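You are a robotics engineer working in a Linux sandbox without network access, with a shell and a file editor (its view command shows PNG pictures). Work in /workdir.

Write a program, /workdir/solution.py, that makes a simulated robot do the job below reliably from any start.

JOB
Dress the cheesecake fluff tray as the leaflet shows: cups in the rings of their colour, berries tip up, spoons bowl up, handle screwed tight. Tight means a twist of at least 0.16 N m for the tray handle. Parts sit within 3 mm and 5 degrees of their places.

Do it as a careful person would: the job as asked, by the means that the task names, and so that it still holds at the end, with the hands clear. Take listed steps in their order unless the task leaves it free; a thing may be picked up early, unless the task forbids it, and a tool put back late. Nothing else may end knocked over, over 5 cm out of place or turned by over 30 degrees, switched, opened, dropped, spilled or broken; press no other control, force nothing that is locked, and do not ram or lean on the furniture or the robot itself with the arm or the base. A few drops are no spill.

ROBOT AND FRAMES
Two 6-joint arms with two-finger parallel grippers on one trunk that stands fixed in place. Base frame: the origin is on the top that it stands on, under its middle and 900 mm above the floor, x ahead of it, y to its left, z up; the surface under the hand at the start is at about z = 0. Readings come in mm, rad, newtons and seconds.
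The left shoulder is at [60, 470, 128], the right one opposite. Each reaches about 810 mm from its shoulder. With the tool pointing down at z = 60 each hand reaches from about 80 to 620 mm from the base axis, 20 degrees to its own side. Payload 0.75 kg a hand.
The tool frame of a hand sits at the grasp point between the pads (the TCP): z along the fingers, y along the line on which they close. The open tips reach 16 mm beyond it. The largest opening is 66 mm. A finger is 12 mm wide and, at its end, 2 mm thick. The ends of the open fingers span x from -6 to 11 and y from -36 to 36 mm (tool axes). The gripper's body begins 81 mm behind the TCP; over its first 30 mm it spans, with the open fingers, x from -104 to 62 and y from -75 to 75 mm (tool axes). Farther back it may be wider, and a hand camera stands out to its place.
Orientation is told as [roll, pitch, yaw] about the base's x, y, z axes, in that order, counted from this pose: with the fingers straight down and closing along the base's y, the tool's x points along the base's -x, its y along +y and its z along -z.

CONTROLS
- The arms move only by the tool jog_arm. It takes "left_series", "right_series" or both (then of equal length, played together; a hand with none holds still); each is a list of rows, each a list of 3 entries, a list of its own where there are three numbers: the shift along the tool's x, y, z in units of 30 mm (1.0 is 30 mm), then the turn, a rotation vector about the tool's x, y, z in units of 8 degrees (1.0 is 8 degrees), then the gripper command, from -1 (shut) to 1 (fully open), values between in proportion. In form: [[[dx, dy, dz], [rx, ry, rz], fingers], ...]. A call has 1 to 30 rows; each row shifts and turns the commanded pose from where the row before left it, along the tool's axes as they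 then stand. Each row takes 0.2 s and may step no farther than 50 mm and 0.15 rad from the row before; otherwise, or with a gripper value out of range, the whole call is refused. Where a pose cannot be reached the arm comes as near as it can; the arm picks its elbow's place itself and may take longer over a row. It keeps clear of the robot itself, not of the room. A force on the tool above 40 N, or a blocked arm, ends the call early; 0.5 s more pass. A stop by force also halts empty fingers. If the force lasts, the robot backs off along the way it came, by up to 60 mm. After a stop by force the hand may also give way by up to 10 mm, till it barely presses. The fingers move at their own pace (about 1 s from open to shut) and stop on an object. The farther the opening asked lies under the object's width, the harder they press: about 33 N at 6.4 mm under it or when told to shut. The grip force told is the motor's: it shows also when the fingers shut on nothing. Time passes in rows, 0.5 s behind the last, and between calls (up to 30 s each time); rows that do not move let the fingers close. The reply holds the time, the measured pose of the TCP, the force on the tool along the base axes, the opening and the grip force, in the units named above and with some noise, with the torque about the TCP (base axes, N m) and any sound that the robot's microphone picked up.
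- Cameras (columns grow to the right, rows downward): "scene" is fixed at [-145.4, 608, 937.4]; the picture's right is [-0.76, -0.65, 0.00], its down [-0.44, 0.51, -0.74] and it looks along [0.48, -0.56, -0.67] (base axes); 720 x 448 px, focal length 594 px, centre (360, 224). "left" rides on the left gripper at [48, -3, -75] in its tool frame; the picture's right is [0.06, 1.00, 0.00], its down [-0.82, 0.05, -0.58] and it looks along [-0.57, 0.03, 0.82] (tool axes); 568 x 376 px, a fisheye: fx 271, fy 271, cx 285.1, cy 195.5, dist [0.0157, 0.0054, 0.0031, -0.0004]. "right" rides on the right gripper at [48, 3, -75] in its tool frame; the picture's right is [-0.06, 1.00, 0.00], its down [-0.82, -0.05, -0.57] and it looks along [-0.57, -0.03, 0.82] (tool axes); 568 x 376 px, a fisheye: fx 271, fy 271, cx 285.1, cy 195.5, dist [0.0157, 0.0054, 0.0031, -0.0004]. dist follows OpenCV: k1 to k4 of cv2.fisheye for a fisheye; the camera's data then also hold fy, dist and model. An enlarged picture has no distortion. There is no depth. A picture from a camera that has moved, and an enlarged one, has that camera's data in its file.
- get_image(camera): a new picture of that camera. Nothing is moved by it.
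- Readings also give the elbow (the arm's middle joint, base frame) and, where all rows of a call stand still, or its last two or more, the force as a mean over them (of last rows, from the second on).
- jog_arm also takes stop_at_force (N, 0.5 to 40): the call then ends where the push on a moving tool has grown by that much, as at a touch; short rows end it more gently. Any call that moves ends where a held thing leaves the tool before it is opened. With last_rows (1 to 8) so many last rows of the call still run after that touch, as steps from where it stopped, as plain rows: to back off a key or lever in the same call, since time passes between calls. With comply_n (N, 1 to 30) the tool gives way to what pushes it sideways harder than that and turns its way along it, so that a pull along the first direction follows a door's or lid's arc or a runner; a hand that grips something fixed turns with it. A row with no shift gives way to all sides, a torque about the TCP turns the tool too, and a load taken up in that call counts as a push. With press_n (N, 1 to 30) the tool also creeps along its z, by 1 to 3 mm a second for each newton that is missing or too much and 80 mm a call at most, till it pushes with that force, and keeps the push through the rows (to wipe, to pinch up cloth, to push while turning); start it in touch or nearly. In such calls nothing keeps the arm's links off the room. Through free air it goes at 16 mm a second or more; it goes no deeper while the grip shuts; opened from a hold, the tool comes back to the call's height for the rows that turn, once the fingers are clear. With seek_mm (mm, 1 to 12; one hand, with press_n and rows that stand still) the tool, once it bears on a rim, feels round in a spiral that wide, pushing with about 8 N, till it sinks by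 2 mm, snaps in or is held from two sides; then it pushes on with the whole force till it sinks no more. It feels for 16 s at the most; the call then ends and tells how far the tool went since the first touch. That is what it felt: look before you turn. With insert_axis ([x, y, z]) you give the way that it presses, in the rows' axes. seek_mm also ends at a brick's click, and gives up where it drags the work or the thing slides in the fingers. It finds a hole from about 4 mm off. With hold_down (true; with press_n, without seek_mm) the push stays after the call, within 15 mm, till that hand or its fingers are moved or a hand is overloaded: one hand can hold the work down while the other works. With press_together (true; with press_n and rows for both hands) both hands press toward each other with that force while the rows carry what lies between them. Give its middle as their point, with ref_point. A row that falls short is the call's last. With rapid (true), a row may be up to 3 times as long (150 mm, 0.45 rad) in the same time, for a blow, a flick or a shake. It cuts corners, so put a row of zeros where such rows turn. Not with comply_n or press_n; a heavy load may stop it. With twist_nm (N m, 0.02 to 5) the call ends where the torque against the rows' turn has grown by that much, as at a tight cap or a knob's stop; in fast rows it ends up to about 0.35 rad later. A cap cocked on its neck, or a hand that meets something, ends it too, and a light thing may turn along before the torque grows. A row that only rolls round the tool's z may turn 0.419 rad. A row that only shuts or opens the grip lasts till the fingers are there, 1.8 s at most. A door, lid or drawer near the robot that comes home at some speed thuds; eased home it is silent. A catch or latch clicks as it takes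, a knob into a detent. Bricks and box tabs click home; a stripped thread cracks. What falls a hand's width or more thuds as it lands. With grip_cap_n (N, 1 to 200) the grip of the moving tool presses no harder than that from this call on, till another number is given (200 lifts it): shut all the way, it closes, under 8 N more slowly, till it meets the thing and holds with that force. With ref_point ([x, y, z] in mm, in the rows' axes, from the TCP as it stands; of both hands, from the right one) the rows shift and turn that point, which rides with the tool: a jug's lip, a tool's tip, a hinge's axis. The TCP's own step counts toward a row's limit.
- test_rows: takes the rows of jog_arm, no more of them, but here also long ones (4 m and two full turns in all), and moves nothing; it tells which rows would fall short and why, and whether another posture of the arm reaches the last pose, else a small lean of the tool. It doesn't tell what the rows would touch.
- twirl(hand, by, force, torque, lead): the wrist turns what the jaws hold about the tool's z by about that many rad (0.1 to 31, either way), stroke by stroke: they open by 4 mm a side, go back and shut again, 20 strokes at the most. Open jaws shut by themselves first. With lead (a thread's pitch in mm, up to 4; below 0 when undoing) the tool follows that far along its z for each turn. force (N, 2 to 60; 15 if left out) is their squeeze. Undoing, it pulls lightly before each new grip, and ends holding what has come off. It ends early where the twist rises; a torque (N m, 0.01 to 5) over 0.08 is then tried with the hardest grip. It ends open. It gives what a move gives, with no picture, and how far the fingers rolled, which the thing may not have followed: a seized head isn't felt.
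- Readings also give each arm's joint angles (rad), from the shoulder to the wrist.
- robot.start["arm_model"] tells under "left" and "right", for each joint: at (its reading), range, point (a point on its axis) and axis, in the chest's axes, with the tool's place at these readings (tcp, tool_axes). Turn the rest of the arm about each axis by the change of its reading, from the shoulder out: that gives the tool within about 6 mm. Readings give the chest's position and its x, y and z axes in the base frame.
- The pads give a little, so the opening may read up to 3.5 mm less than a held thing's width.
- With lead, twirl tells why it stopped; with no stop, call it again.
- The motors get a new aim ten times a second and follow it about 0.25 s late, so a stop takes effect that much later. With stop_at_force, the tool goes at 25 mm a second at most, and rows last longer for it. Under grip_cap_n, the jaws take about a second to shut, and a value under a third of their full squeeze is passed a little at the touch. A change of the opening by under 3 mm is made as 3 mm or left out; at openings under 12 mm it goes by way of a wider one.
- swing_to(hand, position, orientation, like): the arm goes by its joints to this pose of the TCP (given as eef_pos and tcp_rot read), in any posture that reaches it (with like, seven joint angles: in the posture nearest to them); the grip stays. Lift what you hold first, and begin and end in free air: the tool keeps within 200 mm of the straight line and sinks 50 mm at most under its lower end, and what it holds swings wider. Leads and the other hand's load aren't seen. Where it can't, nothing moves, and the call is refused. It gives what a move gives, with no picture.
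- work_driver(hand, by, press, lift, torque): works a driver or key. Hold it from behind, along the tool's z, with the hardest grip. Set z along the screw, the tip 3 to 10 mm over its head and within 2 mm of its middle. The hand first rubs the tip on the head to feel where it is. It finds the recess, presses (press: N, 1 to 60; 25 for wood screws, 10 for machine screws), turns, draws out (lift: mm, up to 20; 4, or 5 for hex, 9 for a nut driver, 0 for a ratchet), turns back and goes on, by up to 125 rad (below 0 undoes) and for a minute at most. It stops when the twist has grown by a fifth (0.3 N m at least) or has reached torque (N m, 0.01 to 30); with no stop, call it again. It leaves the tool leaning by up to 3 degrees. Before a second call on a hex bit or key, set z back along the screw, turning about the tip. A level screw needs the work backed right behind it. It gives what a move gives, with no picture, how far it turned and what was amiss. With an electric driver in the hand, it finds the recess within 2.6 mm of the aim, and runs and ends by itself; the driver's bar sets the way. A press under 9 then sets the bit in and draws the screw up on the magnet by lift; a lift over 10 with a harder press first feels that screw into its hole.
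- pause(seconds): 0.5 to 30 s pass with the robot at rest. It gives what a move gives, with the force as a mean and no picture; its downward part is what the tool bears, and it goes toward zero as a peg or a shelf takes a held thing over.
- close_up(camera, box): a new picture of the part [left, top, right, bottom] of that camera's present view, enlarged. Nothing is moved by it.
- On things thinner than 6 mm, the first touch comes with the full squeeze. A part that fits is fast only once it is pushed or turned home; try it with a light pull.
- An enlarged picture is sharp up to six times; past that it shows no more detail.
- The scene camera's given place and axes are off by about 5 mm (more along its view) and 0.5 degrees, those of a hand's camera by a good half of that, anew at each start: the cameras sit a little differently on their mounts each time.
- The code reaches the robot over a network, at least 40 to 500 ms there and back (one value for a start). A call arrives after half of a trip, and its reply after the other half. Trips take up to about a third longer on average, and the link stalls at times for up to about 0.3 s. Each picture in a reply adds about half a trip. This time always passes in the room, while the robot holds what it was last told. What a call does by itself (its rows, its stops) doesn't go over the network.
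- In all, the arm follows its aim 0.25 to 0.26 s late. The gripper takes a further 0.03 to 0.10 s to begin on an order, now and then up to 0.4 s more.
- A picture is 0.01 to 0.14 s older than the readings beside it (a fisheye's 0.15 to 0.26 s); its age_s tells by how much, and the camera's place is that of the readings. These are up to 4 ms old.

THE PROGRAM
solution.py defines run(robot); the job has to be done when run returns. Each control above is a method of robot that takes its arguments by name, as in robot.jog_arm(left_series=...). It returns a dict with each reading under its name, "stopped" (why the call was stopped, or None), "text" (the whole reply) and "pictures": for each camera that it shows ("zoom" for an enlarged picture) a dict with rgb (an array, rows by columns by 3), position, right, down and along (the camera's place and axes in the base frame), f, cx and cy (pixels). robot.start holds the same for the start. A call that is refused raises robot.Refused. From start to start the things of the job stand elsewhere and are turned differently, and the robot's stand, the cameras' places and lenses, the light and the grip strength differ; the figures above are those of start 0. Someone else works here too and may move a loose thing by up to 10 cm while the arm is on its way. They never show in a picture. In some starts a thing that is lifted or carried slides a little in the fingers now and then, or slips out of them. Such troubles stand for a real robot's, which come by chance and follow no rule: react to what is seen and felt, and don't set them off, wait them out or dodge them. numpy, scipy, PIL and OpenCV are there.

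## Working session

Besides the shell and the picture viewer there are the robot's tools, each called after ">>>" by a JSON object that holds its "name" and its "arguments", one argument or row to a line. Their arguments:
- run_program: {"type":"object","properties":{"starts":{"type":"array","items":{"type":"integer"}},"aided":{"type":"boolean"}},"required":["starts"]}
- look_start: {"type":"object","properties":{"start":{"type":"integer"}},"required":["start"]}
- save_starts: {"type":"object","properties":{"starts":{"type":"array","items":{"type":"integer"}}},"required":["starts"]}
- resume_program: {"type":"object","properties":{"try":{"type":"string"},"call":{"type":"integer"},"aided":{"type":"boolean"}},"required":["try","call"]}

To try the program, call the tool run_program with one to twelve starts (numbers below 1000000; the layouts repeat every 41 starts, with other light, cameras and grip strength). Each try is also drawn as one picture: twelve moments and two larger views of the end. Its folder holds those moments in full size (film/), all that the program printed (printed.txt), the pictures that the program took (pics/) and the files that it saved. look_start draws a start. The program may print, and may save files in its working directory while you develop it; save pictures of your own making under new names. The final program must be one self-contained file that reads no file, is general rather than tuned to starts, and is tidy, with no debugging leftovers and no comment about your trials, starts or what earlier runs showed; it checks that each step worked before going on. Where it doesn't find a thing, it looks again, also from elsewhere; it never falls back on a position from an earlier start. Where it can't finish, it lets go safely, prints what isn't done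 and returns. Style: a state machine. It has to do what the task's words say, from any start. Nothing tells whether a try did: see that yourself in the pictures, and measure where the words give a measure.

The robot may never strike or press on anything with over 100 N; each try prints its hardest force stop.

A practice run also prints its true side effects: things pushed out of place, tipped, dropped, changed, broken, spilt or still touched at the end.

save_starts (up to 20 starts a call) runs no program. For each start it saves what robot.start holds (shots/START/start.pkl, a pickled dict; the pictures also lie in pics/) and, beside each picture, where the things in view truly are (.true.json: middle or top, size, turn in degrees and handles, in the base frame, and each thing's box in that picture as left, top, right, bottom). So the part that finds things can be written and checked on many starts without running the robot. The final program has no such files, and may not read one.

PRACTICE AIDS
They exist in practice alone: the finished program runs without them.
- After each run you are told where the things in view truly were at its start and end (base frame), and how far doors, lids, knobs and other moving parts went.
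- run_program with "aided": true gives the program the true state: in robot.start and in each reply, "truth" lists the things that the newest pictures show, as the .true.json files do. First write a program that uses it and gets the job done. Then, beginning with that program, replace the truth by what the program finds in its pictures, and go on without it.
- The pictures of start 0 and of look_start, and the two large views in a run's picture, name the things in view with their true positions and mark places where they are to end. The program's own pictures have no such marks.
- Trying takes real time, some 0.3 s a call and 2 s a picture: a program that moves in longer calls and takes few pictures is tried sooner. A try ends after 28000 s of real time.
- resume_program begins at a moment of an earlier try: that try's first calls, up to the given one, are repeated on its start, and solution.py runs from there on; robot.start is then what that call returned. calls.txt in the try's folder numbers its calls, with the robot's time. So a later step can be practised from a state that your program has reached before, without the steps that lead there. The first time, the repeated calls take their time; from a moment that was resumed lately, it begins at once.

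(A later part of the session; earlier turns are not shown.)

View /tmp/v.png

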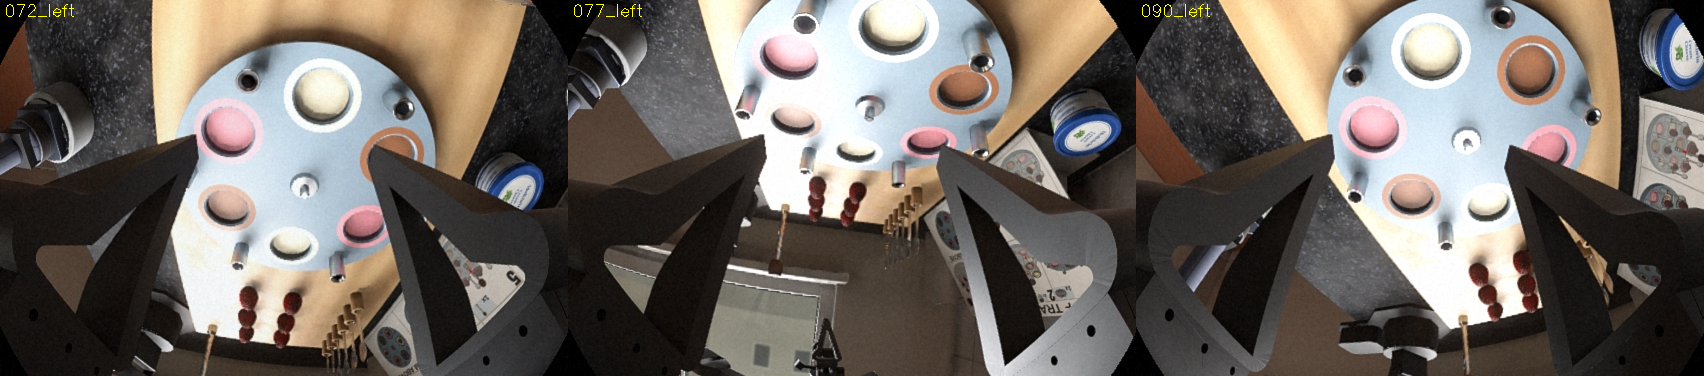

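```bash
cd /workdir; ls; ls src dev runs; cat dev/build.sh; cat src/10_geometry.py src/20_view.py
```

```text
dev
pics
runs
shots
solution.py
src
start0
dev:
a1.py
a2.py
a3.py
a4.py
a5.py
a6.py
a7.py
a8.py
a9.py
base.py
build.sh
cal.py
cam.py
e1.py
e2.py
e3.py
kin.py
mk.sh
mont.py
pnp.py
pnp_006_start0.pkl
pnp_006_start2.pkl
pnp_008_start0.pkl
sol.py
t1.py
z8.pkl

runs:
002_start1
004_start0
005_start0
006_start0
006_start2
007_start0
008_start0

src:
10_geometry.py
20_view.py
30_arm.py
40_tray.py
#!/bin/bash
# build.sh [extra files]  -> solution.py ; also dev/sol.py (library without extras)
cd /workdir; cat src/[0-9]*.py > dev/sol.py; cat src/[0-9]*.py "$@" > solution.py; python3 -m py_compile solution.py && rm -rf __pycache__
import cv2
import numpy as np
from scipy.ndimage import gaussian_filter1d
from scipy.spatial.transform import Rotation

UP = np.array([0.0, 0.0, 1.0])
HAND_DOWN = np.diag([-1.0, 1.0, -1.0])


class Trouble(Exception):
    """A step did not work and cannot be put right where it stands."""


# ---------------------------------------------------------------- geometry

def rot(vector):
    return cv2.Rodrigues(np.asarray(vector, float))[0]


def rotvec(matrix):
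    return Rotation.from_matrix(matrix).as_rotvec()


def frame(position, rotation=None):
    pose = np.eye(4)
    pose[:3, 3] = position
    if rotation is not None:
        pose[:3, :3] = rotation
    return pose


def invert(pose):
    return frame(-pose[:3, :3].T @ pose[:3, 3], pose[:3, :3].T)


def apply(pose, points):
    return np.asarray(points, float) @ pose[:3, :3].T + pose[:3, 3]


def nudge(pose, twist):
    """The pose shifted by twist[:3] and turned about its own origin by twist[3:]."""
    return frame(pose[:3, 3] + twist[:3], rot(twist[3:]) @ pose[:3, :3])


def shifted(pose, by):
    return frame(pose[:3, 3] + by, pose[:3, :3])


def difference(pose, origin):
    """The twist that nudges origin into pose."""
    return np.r_[pose[:3, 3] - origin[:3, 3], rotvec(pose[:3, :3] @ origin[:3, :3].T)]


def unit(vectors):
    return vectors / (np.linalg.norm(vectors, axis=-1, keepdims=True) + 1e-12)


def heading(angle):
    return np.stack([np.cos(angle), np.sin(angle), np.zeros_like(angle)], -1)


def bearing(vector):
    return np.arctan2(vector[1], vector[0])


def wrap(angle):
    return (angle + np.pi) % (2 * np.pi) - np.pi


def span(a, b):
    """Distance in plan."""
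    return float(np.hypot(a[0] - b[0], a[1] - b[1]))


def around(count):
    return heading(np.arange(count) * 2 * np.pi / count)


def hand_rotation(azimuth, tilt):
    """Fingers leaning by tilt from straight down toward azimuth, closing level."""
    return rot(UP * azimuth) @ rot([0.0, -tilt, 0.0]) @ HAND_DOWN


def orthonormal(columns):
    u, _, vt = np.linalg.svd(np.array(columns, float).T)
    return u @ vt


def lever(offset):
    """Maps a twist about a point to the same twist about a point offset from it."""
    matrix = np.eye(6)
    matrix[:3, 3:] = np.cross(np.eye(3), offset).T
    return matrix


# ---------------------------------------------------------------- pictures

def camera_frame(picture):
    return frame(picture["position"], orthonormal([picture["right"], picture["down"], picture["along"]]))


class View:
    """A picture together with the pose of the camera that took it."""

    def __init__(self, picture, pose):
        self.rgb = np.asarray(picture["rgb"], np.float32)
        self.pose = pose
        self.focal = picture["f"]
        self.centre = np.array([picture["cx"], picture["cy"]]) - 0.5
        self.fisheye = np.array(picture["dist"]) if picture.get("model") == "fisheye" else None
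        self.size = np.array(self.rgb.shape[1::-1])

    @property
    def eye(self):
        return self.pose[:3, 3]

    def _stretch(self, angle):
        return 1 + np.polyval(np.r_[self.fisheye[::-1], 0.0], angle ** 2)

    def project(self, points):
        local = (np.asarray(points, float) - self.eye) @ self.pose[:3, :3]
        if self.fisheye is None:
            return local[..., :2] / np.maximum(local[..., 2:], 1e-3) * self.focal + self.centre
        radius = np.hypot(local[..., 0], local[..., 1]) + 1e-9
        angle = np.minimum(np.arctan2(radius, local[..., 2]), 1.8)
        return local[..., :2] * (angle * self._stretch(angle) / radius * self.focal)[..., None] + self.centre

    def ray(self, pixels):
        flat = (np.asarray(pixels, float) - self.centre) / self.focal
        radius = np.linalg.norm(flat, axis=-1, keepdims=True) + 1e-9
        angle = np.arctan(radius)
        if self.fisheye is not None:
            for _ in range(6):
                angle = radius / self._stretch(angle)
        return np.concatenate([flat * np.sin(angle) / radius, np.cos(angle)], -1) @ self.pose[:3, :3].T

    def hit(self, pixels, height):
        ray = self.ray(pixels)
        return self.eye + ray * ((height - self.eye[2]) / np.minimum(ray[..., 2:], -1e-3))

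    def contains(self, pixels, margin=4):
        inside = np.all((pixels >= margin) & (pixels <= self.size - 1 - margin), -1)
        if self.fisheye is not None:
            inside &= np.linalg.norm(pixels - self.centre, axis=-1) < 1.06 * self.focal
        return inside

    def colours(self, pixels, image=None):
        image = self.rgb if image is None else image
        grid = np.asarray(pixels, np.float32).reshape(-1, pixels.shape[-2], 2)
        values = cv2.remap(image, grid, None, cv2.INTER_LINEAR, borderMode=cv2.BORDER_REPLICATE)
        return values.reshape(pixels.shape[:-1] + image.shape[2:])

    def scale(self, point):
        """Pixels per millimetre at a point."""
        return self.focal / np.linalg.norm(point - self.eye)


class Profiles:
    """The colours of a picture along short lines across a model's curves."""

    STEP = 0.5
    PAD = 8

    def __init__(self, view, points, tangents, outward, reach):
        self.points = points
        self.origin = view.project(points)
        along = unit(view.project(points + 0.1 * tangents) - self.origin)
        self.normal = np.stack([along[:, 1], -along[:, 0]], 1)
        side = np.sum((view.project(points + 0.1 * outward) - self.origin) * self.normal, 1)
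        self.normal *= np.where(side < 0, -1.0, 1.0)[:, None]
        steps = int(np.ceil(reach / self.STEP)) + self.PAD
        self.offsets = np.arange(-steps, steps + 1) * self.STEP
        line = self.origin[:, None] + self.offsets[:, None] * self.normal[:, None]
        self.rgb = sum(view.colours(line + k * along[:, None]) for k in (-1, 0, 1)) / 3
        self.in_view = view.contains(self.origin, 6)
        self.taper = np.exp(-0.3 * (self.offsets / reach) ** 2)
        self.taper[:self.PAD] = self.taper[-self.PAD:] = 0

    def slope(self, values):
        """How much the values rise outward across an edge."""
        return gaussian_filter1d(values, 2, axis=1, order=1) * 5

    def best(self, strength):
        """The strongest edge of each line: its pixel, its strength, the colours inside and outside."""
        rows = np.arange(len(strength))
        index = np.clip((strength * self.taper).argmax(1), self.PAD, len(self.offsets) - 1 - self.PAD)
        near = self.rgb[rows[:, None], index[:, None] + np.arange(-5, 6)]
        inside, outside = near[:, 0], near[:, -1]
        step = outside - inside
        share = np.einsum("nkc,nc->nk", near - inside[:, None], step) / (np.sum(step ** 2, 1)[:, None] + 1e-6)
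        shift = np.clip(5.5 - np.clip(share, -0.3, 1.3).sum(1), -2.5, 2.5) * self.STEP
        pixels = self.origin + (self.offsets[index] + shift)[:, None] * self.normal
        return pixels, strength[rows, index], inside, outside


def align(view, pose, points, pixels, normals, spread, prior):
    """Moves a rigid model, about the origin of pose, till its points fall on the edges found for them.

    prior holds the expected size of each part of the twist. Gives the new pose, the
    misfit of each point in pixels and the information matrix of the twist.
    """
    local = apply(invert(pose), points)
    start, stiffness = pose, np.diag(1 / np.asarray(prior, float) ** 2)
    for _ in range(8):
        world = apply(pose, local)
        seen = view.project(world)
        misfit = np.sum((pixels - seen) * normals, 1)
        gradient = np.stack([np.sum((view.project(world + 0.01 * axis) - seen) * normals, 1) / 0.01
                             for axis in np.eye(3)], 1)
        jacobian = np.hstack([gradient, np.cross(world - pose[:3, 3], gradient)])
        weighted = jacobian.T / (spread ** 2 + misfit ** 2)
        information = weighted @ jacobian
        pull = weighted @ misfit - stiffness @ difference(pose, start)
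        pose = nudge(pose, np.linalg.solve(information + stiffness, pull))
    return pose, misfit, information


def warmth(rgb):
    return np.log((rgb[..., 0] + 12) / (rgb[..., 2] + 12))
```

```bash
cd /workdir; cat src/30_arm.py
```

```text
# ---------------------------------------------------------------- the arms

PINCH = np.array([3.7, 0.0, 13.0])     # where the fingertips bear on a thing, tool frame
FULL_OPENING = 65.9
WRIST_TO_TCP = 200.0


class Chain:
    """An arm as its motors see it, and the errors by which the real arm differs from that."""

    # joint zeros, base shift and turn, camera shift and turn, bending under the hand's weight
    EXPECTED = np.r_[0.02, 0.01, 0.015, 0.05, 0.04, 0.04, 15, 15, 8, 0.008, 0.008, 0.1,
                     2.5, 2.5, 2.5, 0.005, 0.005, 0.005, 1e-6, 0.002, 0.003, 0.006, 0.006, 1e-6]

    def __init__(self, start, side):
        model = start["arm_model"][side]
        self.driven = [i for i, axis in enumerate(model["axis"]) if np.any(axis)]
        chest = np.array(start[side + "_eef_pos"]) - model["tcp"]
        self.rest = np.array(model["at"])[self.driven]
        self.limits = np.array(model["range"])[self.driven]
        self.points = np.array(model["point"])[self.driven] + chest
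        self.axes = unit(np.array(model["axis"])[self.driven])
        self.tool = frame(model["tcp"] + chest, orthonormal(model["tool_axes"]))
        self.mount = invert(read_pose(start, side)) @ camera_frame(start["pictures"][side])
        self.length = np.linalg.norm(np.diff(self.points[[1, 2, 4]], axis=0), axis=1).sum()
        self.errors = np.zeros(len(self.EXPECTED))

    def nominal(self, angles):
        """Tool pose, Jacobian and joint places for these joint angles."""
        pose, axes, points = np.eye(4), np.empty((6, 3)), np.empty((6, 3))
        for i in range(6):
            axes[i], points[i] = pose[:3, :3] @ self.axes[i], apply(pose, self.points[i])
            turn = rot(self.axes[i] * (angles[i] - self.rest[i]))
            pose = pose @ frame(self.points[i] - turn @ self.points[i], turn)
        pose = pose @ self.tool
        return pose, np.vstack([np.cross(axes, pose[:3, 3] - points).T, axes.T]), points

    def weight_torques(self, angles):
        pose, jacobian, _ = self.nominal(angles)
        return -0.01 * (lever(-125 * pose[:3, 2]) @ jacobian)[2]

    def real(self, angles):
        """As nominal, for the arm with its errors."""
        bent = angles + self.errors[:6] + self.errors[18:] * self.weight_torques(angles)
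        pose, jacobian, points = self.nominal(bent)
        base = nudge(frame(self.points[1]), self.errors[6:12]) @ frame(-self.points[1])
        return base @ pose, np.kron(np.eye(2), base[:3, :3]) @ jacobian, apply(base, points)

    @property
    def shoulder(self):
        return self.points[1] + self.errors[6:9]

    def real_mount(self):
        return nudge(self.mount, self.errors[12:18])

    def solve(self, target, angles, model):
        """The joint angles near these at which the model has the target pose, or None."""
        for _ in range(40):
            pose, jacobian, _ = model(angles)
            step = np.linalg.solve(jacobian, difference(target, pose))
            largest = np.abs(step).max()
            angles = angles + step * min(1.0, 0.25 / (largest + 1e-12))
            if largest < 2e-4:
                return angles
        return None

    def calibrate(self, sightings, fingers):
        """Fits the errors to camera poses seen at known joint angles and to the camera's pose on the tool.

        Gives how far each sighting lies from the fit, in its own standard deviations.
        """
        trust = np.ones(len(sightings))
        for _ in range(6):
            normal = np.diag(1 / self.EXPECTED ** 2)
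            pull = -normal @ self.errors
            misfits = []
            for (angles, seen, information), share in zip(sightings, trust):
                tool, jacobian, _ = self.real(angles)
                camera = tool @ self.real_mount()
                joints = lever(camera[:3, 3] - tool[:3, 3]) @ jacobian
                effect = np.hstack([joints, lever(camera[:3, 3] - self.shoulder), np.kron(np.eye(2), tool[:3, :3]),
                                    joints * self.weight_torques(angles)])
                misfit = difference(seen, camera)
                misfits.append(np.sqrt(misfit @ information @ misfit / 6))
                normal = normal + share * effect.T @ information @ effect
                pull = pull + share * effect.T @ information @ misfit
            if fingers is not None:
                normal[12:18, 12:18] += fingers[1]
                pull[12:18] += fingers[1] @ difference(fingers[0], self.real_mount())
            self.errors = self.errors + np.linalg.solve(normal, pull)
            misfits = np.array(misfits)
            trust = 1 / (1 + (misfits / max(3.0, 2 * np.median(misfits))) ** 2)
        return misfits


def read_pose(reply, side):
    rotation = Rotation.from_euler("xyz", reply[side + "_tcp_rot"]).as_matrix() @ HAND_DOWN
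    return frame(reply[side + "_eef_pos"], rotation)


class Friction:
    """How far each joint trails its command: a bias and a dead band, learnt from the moves made."""

    def __init__(self):
        self.state = np.stack([np.zeros(6), [0.0025, 0.018, 0.007, 0.0025, 0.004, 0.003]], 1)
        self.doubt = np.array([np.diag([0.01, 0.35 * band]) ** 2 for band in self.state[:, 1]])

    def lag(self, side):
        return self.state[:, 0] + side * self.state[:, 1]

    def side(self, lag):
        return np.clip((lag - self.state[:, 0]) / self.state[:, 1], -1, 1)

    def forget_bias(self):
        self.doubt[:, 0, 0] += 0.01 ** 2

    def learn(self, lag, side, travel):
        for j in range(6):
            self.doubt[j] += np.diag([0.0005 + 0.008 * min(abs(travel[j]), 0.6), 0.0002]) ** 2
            if abs(side[j]) > 0.99 and abs(travel[j]) > 0.0015:
                row = np.array([1.0, side[j]])
                gain = self.doubt[j] @ row / (row @ self.doubt[j] @ row + 0.0018 ** 2)
                self.state[j] += gain * (lag[j] - row @ self.state[j])
                self.doubt[j] -= np.outer(gain, row @ self.doubt[j])
        self.state[:, 1] = np.clip(self.state[:, 1], 0.001, 0.035)


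class Arm:
    """Moves one hand to real poses and takes its pictures."""

    def __init__(self, robot, side):
        self.robot, self.side = robot, side
        self.chain, self.friction = Chain(robot.start, side), Friction()
        self.lens = View(robot.start["pictures"][side], np.eye(4))
        self.sightings, self.fingers = [], None
        self.grip = 1.0
        self.angles = self.chain.rest
        self.read(robot.start)
        self.command = self.angles.copy()

    def read(self, reply):
        self.reply = reply
        rough = np.array(reply[self.side + "_joint angles"])[self.chain.driven]
        self._locate(read_pose(reply, self.side), rough)
        self.opening = reply[self.side + "_width"]

    def _locate(self, pose, rough):
        exact = self.chain.solve(pose, rough, self.chain.nominal)
        self.angles = exact if exact is not None and np.abs(exact - rough).max() < 0.05 else rough

    @property
    def pose(self):
        return self.chain.real(self.angles)[0]

    def _view(self, picture):
        self._locate(camera_frame(picture) @ invert(self.chain.mount), self.angles)
        view = View(picture, self.pose @ self.chain.real_mount())
        view.arm, view.angles, view.hand, view.opening = self, self.angles, self.pose, self.opening
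        return view

    def look(self):
        return self._view(self.robot.get_image(camera=self.side)["pictures"][self.side])

    def look_at(self, points, margin=12):
        """An enlarged picture of what lies round these points."""
        self.lens.pose = self.pose @ self.chain.real_mount()
        pixels = self.lens.project(np.atleast_2d(points))
        half = np.clip(np.ptp(pixels, axis=0).max() / 2 + margin, 45, self.lens.size.min() / 2 - 1)
        middle = np.clip((pixels.min(0) + pixels.max(0)) / 2, half, self.lens.size - half)
        box = [int(v) for v in np.r_[middle - half, middle + half]]
        return self._view(self.robot.close_up(camera=self.side, box=box)["pictures"]["zoom"])

    def trace(self, poses, stride=25.0, angles=None):
        """Joint angles along straight lines through the poses, easing off at the end; None if out of reach."""
        angles = self.angles if angles is None else angles
        here, path = self.chain.real(angles)[0], []
        for goal in poses:
            change = difference(goal, here)
            length = max(np.linalg.norm(change[:3]), 250 * np.linalg.norm(change[3:]), 1e-6)
            marks = list(np.linspace(0, 1, int(np.ceil(length / stride)) + 1)[1:])
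            if goal is poses[-1] and length / len(marks) > 6:
                marks.insert(-1, 1 - 0.3 / len(marks))
            for mark in marks:
                angles = self.chain.solve(nudge(here, change * mark), angles, self.chain.real)
                if angles is None or not self.within_limits(angles):
                    return None
                path.append(angles)
            here = goal
        return path

    def within_limits(self, angles):
        low, high = self.chain.limits.T
        points = self.chain.nominal(angles)[2]
        bend = np.cross(points[2] - points[1], points[4] - points[2]) @ np.cross(UP, points[4] - points[1])
        stretch = np.linalg.norm(points[4] - points[1])
        return np.all((angles > low + 0.04) & (angles < high - 0.04)) and bend > 0 and stretch < self.chain.length - 3

    def _rows(self, commands):
        """Rows for jog_arm, and the joint command that each ends at."""
        rows, ends, last = [], [], self.command
        for command in commands:
            here = self.chain.nominal(last)[0]
            change = difference(self.chain.nominal(command)[0], here)
            parts = int(max(np.linalg.norm(change[:3]) / 45, np.linalg.norm(change[3:]) / 0.135)) + 1
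            for part in range(1, parts + 1):
                ends.append(last + (command - last) * part / parts)
                there = self.chain.nominal(ends[-1])[0]
                step = invert(here) @ there
                rows.append([(step[:3, 3] / 30).tolist(), (np.degrees(rotvec(step[:3, :3])) / 8).tolist(), self.grip])
                here = there
            last = command
        return rows, ends

    def _jog(self, rows, **options):
        self.read(self.robot.jog_arm(**{self.side + "_series": rows}, **options))
        return self.reply["stopped"]

    def follow(self, path, **options):
        """Runs along the joint path with each joint's lag added. Gives why it was stopped, or None."""
        start = previous = self.angles
        side = self.friction.side(self.command - start)
        commands, turned = [], start.copy()
        for angles in path:
            step = angles - previous
            turned = np.where(step * side < 0, previous, turned)
            side = np.clip(side + step / 0.0006, -1, 1)
            commands.append(angles + self.friction.lag(side))
            previous = angles
        rows, ends = self._rows(commands + commands[-1:])
        for first in range(0, len(rows), 30):
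            stopped = self._jog(rows[first:first + 30], **options)
            if stopped:
                self.resume()
                return stopped
            self.command = ends[min(first + 30, len(rows)) - 1]
        self.lag_seen = (self.command - self.angles, side, previous - turned)
        return None

    def resume(self):
        """Takes up the command anew after the robot has changed it."""
        self.command = self.angles + self.friction.lag(0.0)
        self.friction.forget_bias()

    def move(self, *poses, stride=25.0, free=True, **options):
        """Moves through the poses; free tells that nothing is touched on the way."""
        path = self.trace(poses, stride)
        if path is None:
            raise Trouble("the %s arm cannot reach a pose it needs" % self.side)
        stopped = self.follow(path, **options)
        if free and not stopped:
            self.friction.learn(*self.lag_seen)
        return stopped

    def miss(self, target, point=PINCH):
        """How far a point of the tool frame lies from where the target pose would put it."""
        return apply(self.pose, point) - apply(target, point)

    def settle(self, target, point=PINCH, within=0.7, tries=6):
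        """Corrects in small steps till the point of the tool frame is where the target pose puts it."""
        for attempt in range(tries):
            if np.linalg.norm(self.miss(target, point)) < within * (1 + 0.12 * attempt):
                break
            self.move(target)
        return np.linalg.norm(self.miss(target, point))

    def set_opening(self, opening, force=200):
        self.grip = float(np.clip(2 * opening / FULL_OPENING - 1, -1, 1))
        rows = [[[0, 0, 0], [0, 0, 0], self.grip]] * 3
        return self._jog(rows, grip_cap_n=force)
```

```bash
cd /workdir; cat src/40_tray.py; cat dev/t1.py; cat dev/base.py; cat dev/mont.py
```

```text
# ---------------------------------------------------------------- the tray and the fingers in a picture

BOARD = 64.0                # height of the board that everything stands on
DECK = BOARD + 18.0         # the tray's upper face
WELL_FLOOR = DECK - 10.0
SLEEVE_TOP = DECK + 28.0
TRAY_RADIUS, RING_RADIUS = 120.0, 29.0
WELLS = 80.0 * around(6)    # tray frame: origin on the deck, x through a vanilla ring
SLEEVES = 104.0 * around(12)[1::2]


def tray_outline():
    """Points of the rings' outer edges and of the deck's rim, with the way to the blue side."""
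    spokes, rim = around(48), around(144)
    points = np.vstack([well + RING_RADIUS * spokes for well in WELLS] + [TRAY_RADIUS * rim])
    return points, np.vstack([spokes] * 6 + [-rim]), np.arange(len(points)) >= 6 * len(spokes)


def spot_tray(view):
    """The tray's rough pose from a plan view of the picture, or None."""
    cell, half = 3.0, 150
    ticks = np.arange(-half, half + 1) * cell
    middle = view.hit(view.centre, DECK)
    middle = view.eye + unit(middle - view.eye) * [1, 1, 0] * min(np.linalg.norm(middle - view.eye), 1500) * 0.8
    grid = np.stack(np.meshgrid(ticks + middle[0], ticks + middle[1], [DECK], indexing="ij"), -1)[:, :, 0]
    pixels = view.project(grid)
    plan = view.colours(pixels)
    lit = view.contains(pixels) & (plan.mean(-1) > 55)
    blue = lit & (warmth(plan) < -0.06) & (warmth(plan) > -0.75)
    evidence = (blue * 1.0 - (lit & (warmth(plan) > 0))).astype(np.float32)
    offsets = np.stack(np.meshgrid(ticks[half - 45:half + 46], ticks[half - 45:half + 46], indexing="ij"), -1)
    best = (0.0, None)
    for angle in np.radians(np.arange(0, 60, 5)):
        wells = WELLS @ rot(UP * angle).T
        ring = np.linalg.norm(offsets[:, :, None] - wells[:, :2], axis=-1).min(-1) < RING_RADIUS
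        pattern = np.where(ring, -1.2, np.where(np.linalg.norm(offsets, axis=-1) < TRAY_RADIUS, 1.0, -0.4))
        match = cv2.matchTemplate(evidence, pattern.astype(np.float32), cv2.TM_CCORR) / np.abs(pattern).sum()
        i, j = np.unravel_index(match.argmax(), match.shape)
        if match[i, j] > best[0]:
            best = (match[i, j], frame(grid[i + 45, j + 45], rot(UP * angle)))
    return best[1] if best[0] > 0.33 else None


def fit_tray(view, pose, reaches, prior, hidden=None):
    """Fits the tray's edges in a picture. Gives its pose, the information on that, and the share and count found."""
    points, blue_side, is_rim = tray_outline()
    for reach in reaches:
        world, outward = apply(pose, points), blue_side @ pose[:3, :3].T
        lines = Profiles(view, world, np.cross(outward, UP), outward, reach)
        pixels, strength, warm, blue = lines.best(-lines.slope(warmth(lines.rgb)))
        expected = lines.in_view & ~(is_rim & (np.sum((world - view.eye) * outward, 1) > 0))
        if hidden is not None:
            expected &= ~hidden(view, world)
        found = (expected & (strength > 0.12) & (warmth(blue) < warmth(warm) - 0.15) & (warmth(blue) < 0.03)
                 & (blue.mean(1) > 45) & (warm.mean(1) > 40))
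        if found.sum() < 20:
            return pose, np.zeros((6, 6)), 0.0, 0
        pose, misfit, information = align(view, pose, world[found], pixels[found], lines.normal[found],
                                          max(0.5, reach / 5), prior)
    good = int(np.sum(np.abs(misfit) < 0.8))
    return pose, information, good / expected.sum(), good


def finger_outline(opening):
    """The edges of the fingertips that the hand's camera sees: points, tangents and outward ways, tool frame."""
    parts = []
    for side in (-1, 1):
        y = side * opening / 2
        for corner, tangent, outward, steps in (
                ([-0.83, y, 15.3], [-0.363, side * 0.102, -1], [0, -side, 0], np.linspace(2, 30, 24)),
                ([-0.83, y, 15.3], [1, 0, 0], [0, -side, 0], np.linspace(2, 8, 6)),
                ([9.23, y + side * 1.65, 15.3], [0.19, side * 0.467, -1], [1, 0, 0.3], np.linspace(2, 22, 24))):
            parts += [(np.array(corner) + step * np.array(tangent), tangent, outward) for step in steps]
    return [np.array(column, float) for column in zip(*parts)]


def fit_fingers(views, mount):
    """The camera's pose on the tool and the information on it, from pictures with the fingers open."""
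    points, tangents, outward = finger_outline(views[0].opening)
    blend = View.__new__(View)
    blend.__dict__.update(views[0].__dict__, pose=mount, rgb=np.mean([view.rgb for view in views], 0))
    hand = frame(mount[:3, 3])
    local = points - mount[:3, 3]
    for reach in (18, 8, 3, 2):
        world = apply(hand, local)
        lines = Profiles(blend, world, tangents, outward, reach)
        pixels, strength, _, _ = lines.best(lines.slope(np.log(lines.rgb.mean(-1) + 25)))
        found = strength > 0.1
        hand, misfit, information = align(blend, hand, world[found], pixels[found], lines.normal[found],
                                          max(0.5, reach / 5), [4, 4, 4, 0.007, 0.007, 0.007])
    if np.sum(np.abs(misfit) < 0.8) < 0.7 * len(points):
        return None
    return frame(mount[:3, 3]) @ invert(hand) @ mount, loosen(information, 0.15, 0.002)


def loosen(information, shift, turn):
    """The information left when an error of this size is added to a pose."""
    extra = np.diag([shift] * 3 + [turn] * 3) ** 2
    return np.linalg.solve(np.eye(6) + information @ extra, information)


def sighting(view, tray, seen, information):
    """Where the camera stood, given that the tray stands at one pose and was seen at another."""
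    camera = tray @ invert(seen) @ view.pose
    to_tray = lever(tray[:3, 3] - camera[:3, 3])
    return view.angles, camera, to_tray.T @ loosen(information, 0.12, 0.0007) @ to_tray


from sol import *
import pickle,sys,time
np.set_printoptions(precision=2,suppress=True,linewidth=200)
class R: pass
for run in sys.argv[1:]:
    L=pickle.load(open(f'../runs/{run}/log.pkl','rb')); R.start=L[0]; c=L[0]['truth'][0]['centre']; tray=frame([c[0],c[1],DECK],rot(UP*np.pi/2))
    for h in('right','left'):
        A=Arm(R,h); views=[]; t0=time.time(); sh=[]
        for r in L:
            if r['tag']=='pic' and r['h']==h:
                A.read(r['rd']); v=A._view(r['pictures'][h]); views.append(v)
                p=spot_tray(v)
                if p is None: print('not spotted');continue
                k=np.round(wrap(np.pi/2-bearing(p[:3,0]))/(np.pi/3)); p=p@frame([0,0,0],rot(UP*k*np.pi/3))
                p,I,share,n=fit_tray(v,p,(12,8,4,2,2),[15,15,15,.1,.1,.1]); sh.append(share)
                A.sightings.append(sighting(v,tray,p,I))
        F=fit_fingers(views,A.chain.mount); t1=time.time()
        m=A.chain.calibrate(A.sightings,None); e0=A.chain.errors.copy(); m=A.chain.calibrate(A.sightings,F)
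        print(run,h,'t',t1-t0,time.time()-t1,'share',np.array(sh),'\n misfit',m)
        U=np.r_[[57.3]*6,1,1,1,[57.3]*3,1,1,1,[57.3]*9]
        print(' no fingers',e0*U);print(' fingers   ',A.chain.errors*U); print(' F',difference(F[0],A.chain.mount)*U[6:12], np.sqrt(np.diag(np.linalg.inv(F[1])))*U[6:12])
import numpy as np, pickle, cv2, time
from scipy.spatial.transform import Rotation as Rot
R0=np.diag([-1.,1,-1])
def rv(v): return Rot.from_rotvec(v).as_matrix()
def lg(R): return Rot.from_matrix(R).as_rotvec()
def mk(R,p):
    T=np.eye(4);T[:3,:3]=R;T[:3,3]=p;return T
def inv(T): return mk(T[:3,:3].T,-T[:3,:3].T@T[:3,3])
def read_pose(r,h): return mk(Rot.from_euler('xyz',r[h+'_tcp_rot']).as_matrix()@R0,r[h+'_eef_pos'])
def tool(p,yaw=0,tilt=0):
    return mk(rv([0,0,np.radians(yaw)])@rv([0,-np.radians(tilt),0])@R0,p)
def cam_pose(p): 
    M=np.array([p['right'],p['down'],p['along']]).T
    u,s,vt=np.linalg.svd(M); return mk(u@vt,p['position'])
class Rig:
    def __init__(s,robot):
        s.r=robot; s.last=robot.start; s.cmd={h:read_pose(robot.start,h) for h in('left','right')}; s.g={'left':1,'right':1}; s.log=[]
        s.rec('start',robot.start)
    def rec(s,tag,r,**k):
        d={a:b for a,b in r.items() if a not in('text',)}; d['tag']=tag; d['cmd']={h:T.copy() for h,T in s.cmd.items()}; d['text']=r['text'][:600] if tag!='go' else ''; d.update(k); s.log.append(d)
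        if 'time' in r and 'left_eef_pos' in r: s.last=r
    def go(s,h,T,g=None,v=30,w=0.12,hold=0,**kw):
        if g is not None: s.g[h]=g
        A=s.cmd[h]; d=T[:3,3]-A[:3,3]; a=lg(A[:3,:3].T@T[:3,:3])
        n=max(1,int(np.ceil(max(np.linalg.norm(d)/v,np.linalg.norm(a)/w))))
        rows=[]
        for i in range(n):
            R=A[:3,:3]@rv(a*i/n)
            rows.append([(R.T@d/n/30).tolist(),(np.degrees(a/n)/8).tolist(),s.g[h]])
        rows+= [[[0,0,0],[0,0,0],s.g[h]]]*hold
        for i in range(0,len(rows),30):
            r=s.r.jog_arm(**{h+'_series':rows[i:i+30]},**kw)
            if r['stopped']: print('stopped',r['stopped'])
        s.cmd[h]=T.copy(); s.rec('go',r,h=h); return r
    def pic(s,h,tag='pic'):
        r=s.r.get_image(camera=h); s.rec(tag,r,h=h,rd={a:b for a,b in s.last.items() if a not in('text','pictures','truth')}); return r['pictures'][h]
    def zoom(s,h,box,tag='zoom'):
        r=s.r.close_up(camera=h,box=box); s.rec(tag,r,h=h,rd={a:b for a,b in s.last.items() if a not in('text','pictures','truth')}); return r['pictures']['zoom']
    def save(s): pickle.dump(s.log,open('log.pkl','wb'))
import sys,cv2,numpy as np
def montage(ims,cols,w=None,out='/tmp/v.png',labels=None):
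    h0,w0=ims[0].shape[:2]; w=w or w0; h=int(h0*w/w0)
    o=[]
    for i,im in enumerate(ims):
        s=min(w/im.shape[1],h/im.shape[0]); r=cv2.resize(np.ascontiguousarray(im),None,fx=s,fy=s,interpolation=cv2.INTER_AREA if s<1 else cv2.INTER_CUBIC)[:h,:w]
        c=np.zeros((h,w,3),np.uint8); c[:r.shape[0],:r.shape[1]]=r
        cv2.putText(c,str(labels[i] if labels else i),(4,16),0,0.55,(0,255,255),1); o.append(c)
    while len(o)%cols: o.append(np.zeros_like(o[0]))
    cv2.imwrite(out,np.vstack([np.hstack(o[i:i+cols]) for i in range(0,len(o),cols)]))
if __name__=='__main__':
    montage([cv2.imread(f) for f in sys.argv[3:]],int(sys.argv[1]),int(sys.argv[2]),labels=[f.split('/')[-1][:-4] for f in sys.argv[3:]])
```

```bash
cd /workdir; cat dev/e3.py; ls runs/008_start0 runs/008_start0/pics | head -70; cat shots/0/pics/*scene*.true.json | head -50
```

```text
def zbox(g,h,P,half,tag):
    """close-up around base point P"""
    X=g.X[h]; T=read_pose(g.last,h)@X; p=dict(g.r.start['pictures'][h]); C=Cam(p,T); uv=C.proj(np.array(P,float))
    uv=np.clip(uv,half,[568-half,376-half])
    return g.zoom(h,[int(uv[0]-half),int(uv[1]-half),int(uv[0]+half),int(uv[1]+half)],tag)
def run(robot):
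    g=Rig(robot); g.X={h:inv(read_pose(robot.start,h))@cam_pose(robot.start['pictures'][h]) for h in('left','right')}
    c=np.array(robot.start['truth'][0]['centre']); dy=c[1]+10
    for h,sg in(('right',-1),('left',1)):
        o='left' if h=='right' else 'right'
        g.go(o,tool([330,-sg*400,300]))
        for az,tilt,back,z in [(0,0,0,250),(90,0,40,220),(55,15,60,220),(90,30,50,200),(30,30,40,200),(55,45,20,190),(140,0,0,220),(200,-25,0,240),(120,0,20,220),(55,20,70,260)]:
            a=-sg*az
            d=np.array([np.cos(np.radians(a)),np.sin(np.radians(a)),0])
            p=np.array([c[0]-20,c[1]+sg*50,z])-d*back
            g.go(h,tool(p,a,tilt),hold=2); g.pic(h)
        g.go(h,tool([c[0]-30,c[1]+sg*50,200],-sg*20,0),hold=2)
        for gg in(1,0,-0.7):
            g.go(h,g.cmd[h],g=gg,hold=8); g.zoom(h,[165,100,405,340],'finger')
        g.go(h,tool([330,sg*300,300]),g=1)
        if h=='right':
            g.go(h,tool([400,-280+dy,200],0,25),hold=2); g.pic(h,'obj'); zbox(g,h,[435,-262+dy,120],70,'obj')
            g.go(h,tool([390,-280+dy,150],0,35),hold=2); g.pic(h,'obj'); zbox(g,h,[435,-262+dy,120],110,'obj');zbox(g,h,[345,-272+dy,80],50,'obj')
            g.go(h,tool([390,-330+dy,240],0,35))
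            g.go(h,tool([435,-420+dy,240],90,45))
            g.go(h,tool([435,-400+dy,165],90,45),hold=2); g.pic(h,'obj'); zbox(g,h,[435,-364+dy,120],130,'obj')
            g.go(h,tool([415,-400+dy,165],70,45),hold=2); g.pic(h,'obj'); zbox(g,h,[435,-364+dy,120],130,'obj')
            g.go(h,tool([380,-420+dy,220],90,45))
            g.go(h,tool([345,-400+dy,110],90,45),hold=2); g.pic(h,'obj'); zbox(g,h,[345,-334+dy,80],50,'obj')
            g.go(h,tool([380,-420+dy,220],150,10))
            g.go(h,tool([330,-390+dy,200],180,15),hold=2); g.pic(h,'obj'); zbox(g,h,[220,-390+dy,140],120,'obj')
            g.go(h,tool([330,-390+dy,300],120,10))
            g.go(h,tool([330,-300,300]))
        else:
            g.go(h,tool([430,420+dy,220],-90,45))
            g.go(h,tool([430,370+dy,125],-90,45),hold=2); g.pic(h,'obj'); zbox(g,h,[430,310+dy,100],80,'obj')
            g.go(h,tool([430,370+dy,220],-90,45))
            g.go(h,tool([335,330+dy,190],-90,0),hold=2); g.pic(h,'obj'); zbox(g,h,[335,310+dy,110],80,'obj')
            g.go(h,tool([335,330+dy,300],-45,0))
    g.save()
runs/008_start0:
calls.txt
film
film.png
log.pkl
pics
printed.txt
solution.py

runs/008_start0/pics:
000_left.json
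000_left.png
000_right.json
000_right.png
000_scene.json
000_scene.png
003_right.json
003_right.png
006_right.json
006_right.png
008_right.json
008_right.png
010_right.json
010_right.png
013_right.json
013_right.png
015_right.json
015_right.png
018_right.json
018_right.png
020_right.json
020_right.png
023_right.json
023_right.png
025_right.json
025_right.png
029_zoom.json
029_zoom.png
032_zoom.json
032_zoom.png
034_zoom.json
034_zoom.png
038_right.json
038_right.png
039_zoom.json
039_zoom.png
041_right.json
041_right.png
042_zoom.json
042_zoom.png
043_zoom.json
043_zoom.png
048_right.json
048_right.png
050_zoom.json
050_zoom.png
052_right.json
052_right.png
053_zoom.json
053_zoom.png
057_right.json
057_right.png
058_zoom.json
058_zoom.png
061_right.json
061_right.png
062_zoom.json
062_zoom.png
069_left.json
069_left.png
{"time_s": 0.0, "things": [{"name": "round serving tray", "centre": [325.0, -10.0, 87.0], "size": [240.0, 240.0, 46.0], "yaw": -90.0, "tilt": 0, "foot_top_z": [64.0, 110.0], "box": [315, 231, 439, 336]}, {"name": "vanilla fluff cup", "centre": [430.0, 310.0, 98.0], "size": [56.0, 56.0, 67.0], "yaw": -90.0, "tilt": 0, "foot_top_z": [64.0, 131.0], "box": [193, 327, 226, 366]}, {"name": "strawberry fluff cup", "centre": [335.0, 205.0, 98.0], "size": [56.0, 56.0, 67.0], "yaw": -90.0, "tilt": 0, "foot_top_z": [64.0, 131.0], "box": [276, 318, 310, 362]}, {"name": "cocoa fluff cup", "centre": [240.0, 310.0, 98.0], "size": [56.0, 56.0, 67.0], "yaw": -90.0, "tilt": 0, "foot_top_z": [64.0, 131.0], "box": [269, 390, 307, 425]}, {"name": "vanilla fluff cup", "centre": [240.0, 205.0, 98.0], "size": [56.0, 56.0, 67.0], "yaw": -90.0, "tilt": 0, "foot_top_z": [64.0, 131.0], "box": [317, 347, 352, 394]}, {"name": "strawberry fluff cup", "centre": [335.0, 310.0, 98.0], "size":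 [56.0, 56.0, 67.0], "yaw": -90.0, "tilt": 0, "foot_top_z": [64.0, 131.0], "box": [228, 356, 265, 401]}, {"name": "cocoa fluff cup", "centre": [430.0, 205.0, 98.0], "size": [56.0, 56.0, 67.0], "yaw": -90.0, "tilt": 0, "foot_top_z": [64.0, 131.0], "box": [238, 291, 272, 334]}, {"name": "tasting spoon", "centre": [435.0, -194.0, 116.0], "size": [20.0, 4.0, 103.0], "yaw": -90.0, "tilt": 1, "foot_top_z": [64.0, 168.0], "box": [389, 179, 395, 207]}, {"name": "tasting spoon", "centre": [435.0, -228.0, 116.0], "size": [20.0, 4.0, 103.0], "yaw": -90.0, "tilt": 1, "foot_top_z": [64.0, 168.0], "box": [399, 171, 405, 200]}, {"name": "tasting spoon", "centre": [435.0, -262.0, 116.0], "size": [20.0, 4.0, 103.0], "yaw": -90.0, "tilt": 1, "foot_top_z": [64.0, 168.0], "box": [408, 164, 414, 192]}, {"name": "tasting spoon", "centre": [435.0, -296.0, 116.0], "size": [20.0, 4.0, 103.0], "yaw": -90.0, "tilt": 1, "foot_top_z": [64.0, 168.0], "box": [417, 157, 423, 185]}, {"name": "tasting spoon", "centre": [435.0, -330.0, 116.0], "size": [20.0, 4.0, 103.0], "yaw": -90.0, "tilt": 1, "foot_top_z": [64.0, 168.0], "box": [426, 150, 432, 178]}, {"name": "tasting spoon", "centre": [435.0, -364.0, 116.0], "size": [20.0, 4.0, 103.0], "yaw": -90.0, "tilt": 1, "foot_top_z": [64.0, 168.0], "box": [434, 144, 441, 172]}, {"name": "garnish berry", "centre": [345.0, -211.0, 81.0], "size": [30.0, 28.0, 33.0], "yaw": -90.0, "tilt": 0, "foot_top_z": [64.0, 97.0], "box": [421, 218, 435, 233]}, {"name": "garnish berry", "centre": [345.0, -272.0, 81.0], "size": [30.0, 28.0, 33.0], "yaw": -20.0, "tilt": 0, "foot_top_z": [64.0, 97.0], "box": [438, 203, 451, 218]}, {"name": "garnish berry", "centre": [345.0, -334.0, 81.0], "size": [30.0, 28.0, 33.0], "yaw": 50.0, "tilt": 0, "foot_top_z": [64.0, 97.0], "box": [453,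 190, 466, 204]}]}
```

View /workdir/start0/pics/000_scene.png

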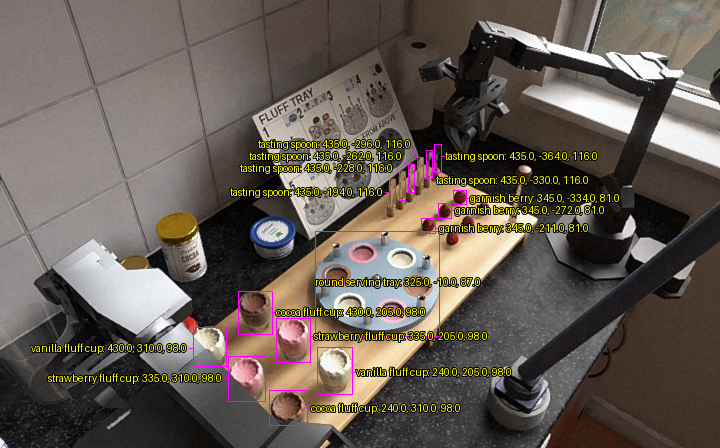

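```bash
cd /workdir; ls runs/008_start0/pics/*.png | tail -24; python3 dev/mont.py 4 480 runs/008_start0/pics/0{38,41,42,43,48,50,52,53,57,58,61,62}_*.png
```

```text
runs/008_start0/pics/050_zoom.png
runs/008_start0/pics/052_right.png
runs/008_start0/pics/053_zoom.png
runs/008_start0/pics/057_right.png
runs/008_start0/pics/058_zoom.png
runs/008_start0/pics/061_right.png
runs/008_start0/pics/062_zoom.png
runs/008_start0/pics/069_left.png
runs/008_start0/pics/072_left.png
runs/008_start0/pics/075_left.png
runs/008_start0/pics/077_left.png
runs/008_start0/pics/080_left.png
runs/008_start0/pics/082_left.png
runs/008_start0/pics/085_left.png
runs/008_start0/pics/087_left.png
runs/008_start0/pics/090_left.png
runs/008_start0/pics/092_left.png
runs/008_start0/pics/096_zoom.png
runs/008_start0/pics/098_zoom.png
runs/008_start0/pics/101_zoom.png
runs/008_start0/pics/106_left.png
runs/008_start0/pics/107_zoom.png
runs/008_start0/pics/110_left.png
runs/008_start0/pics/111_zoom.png
```

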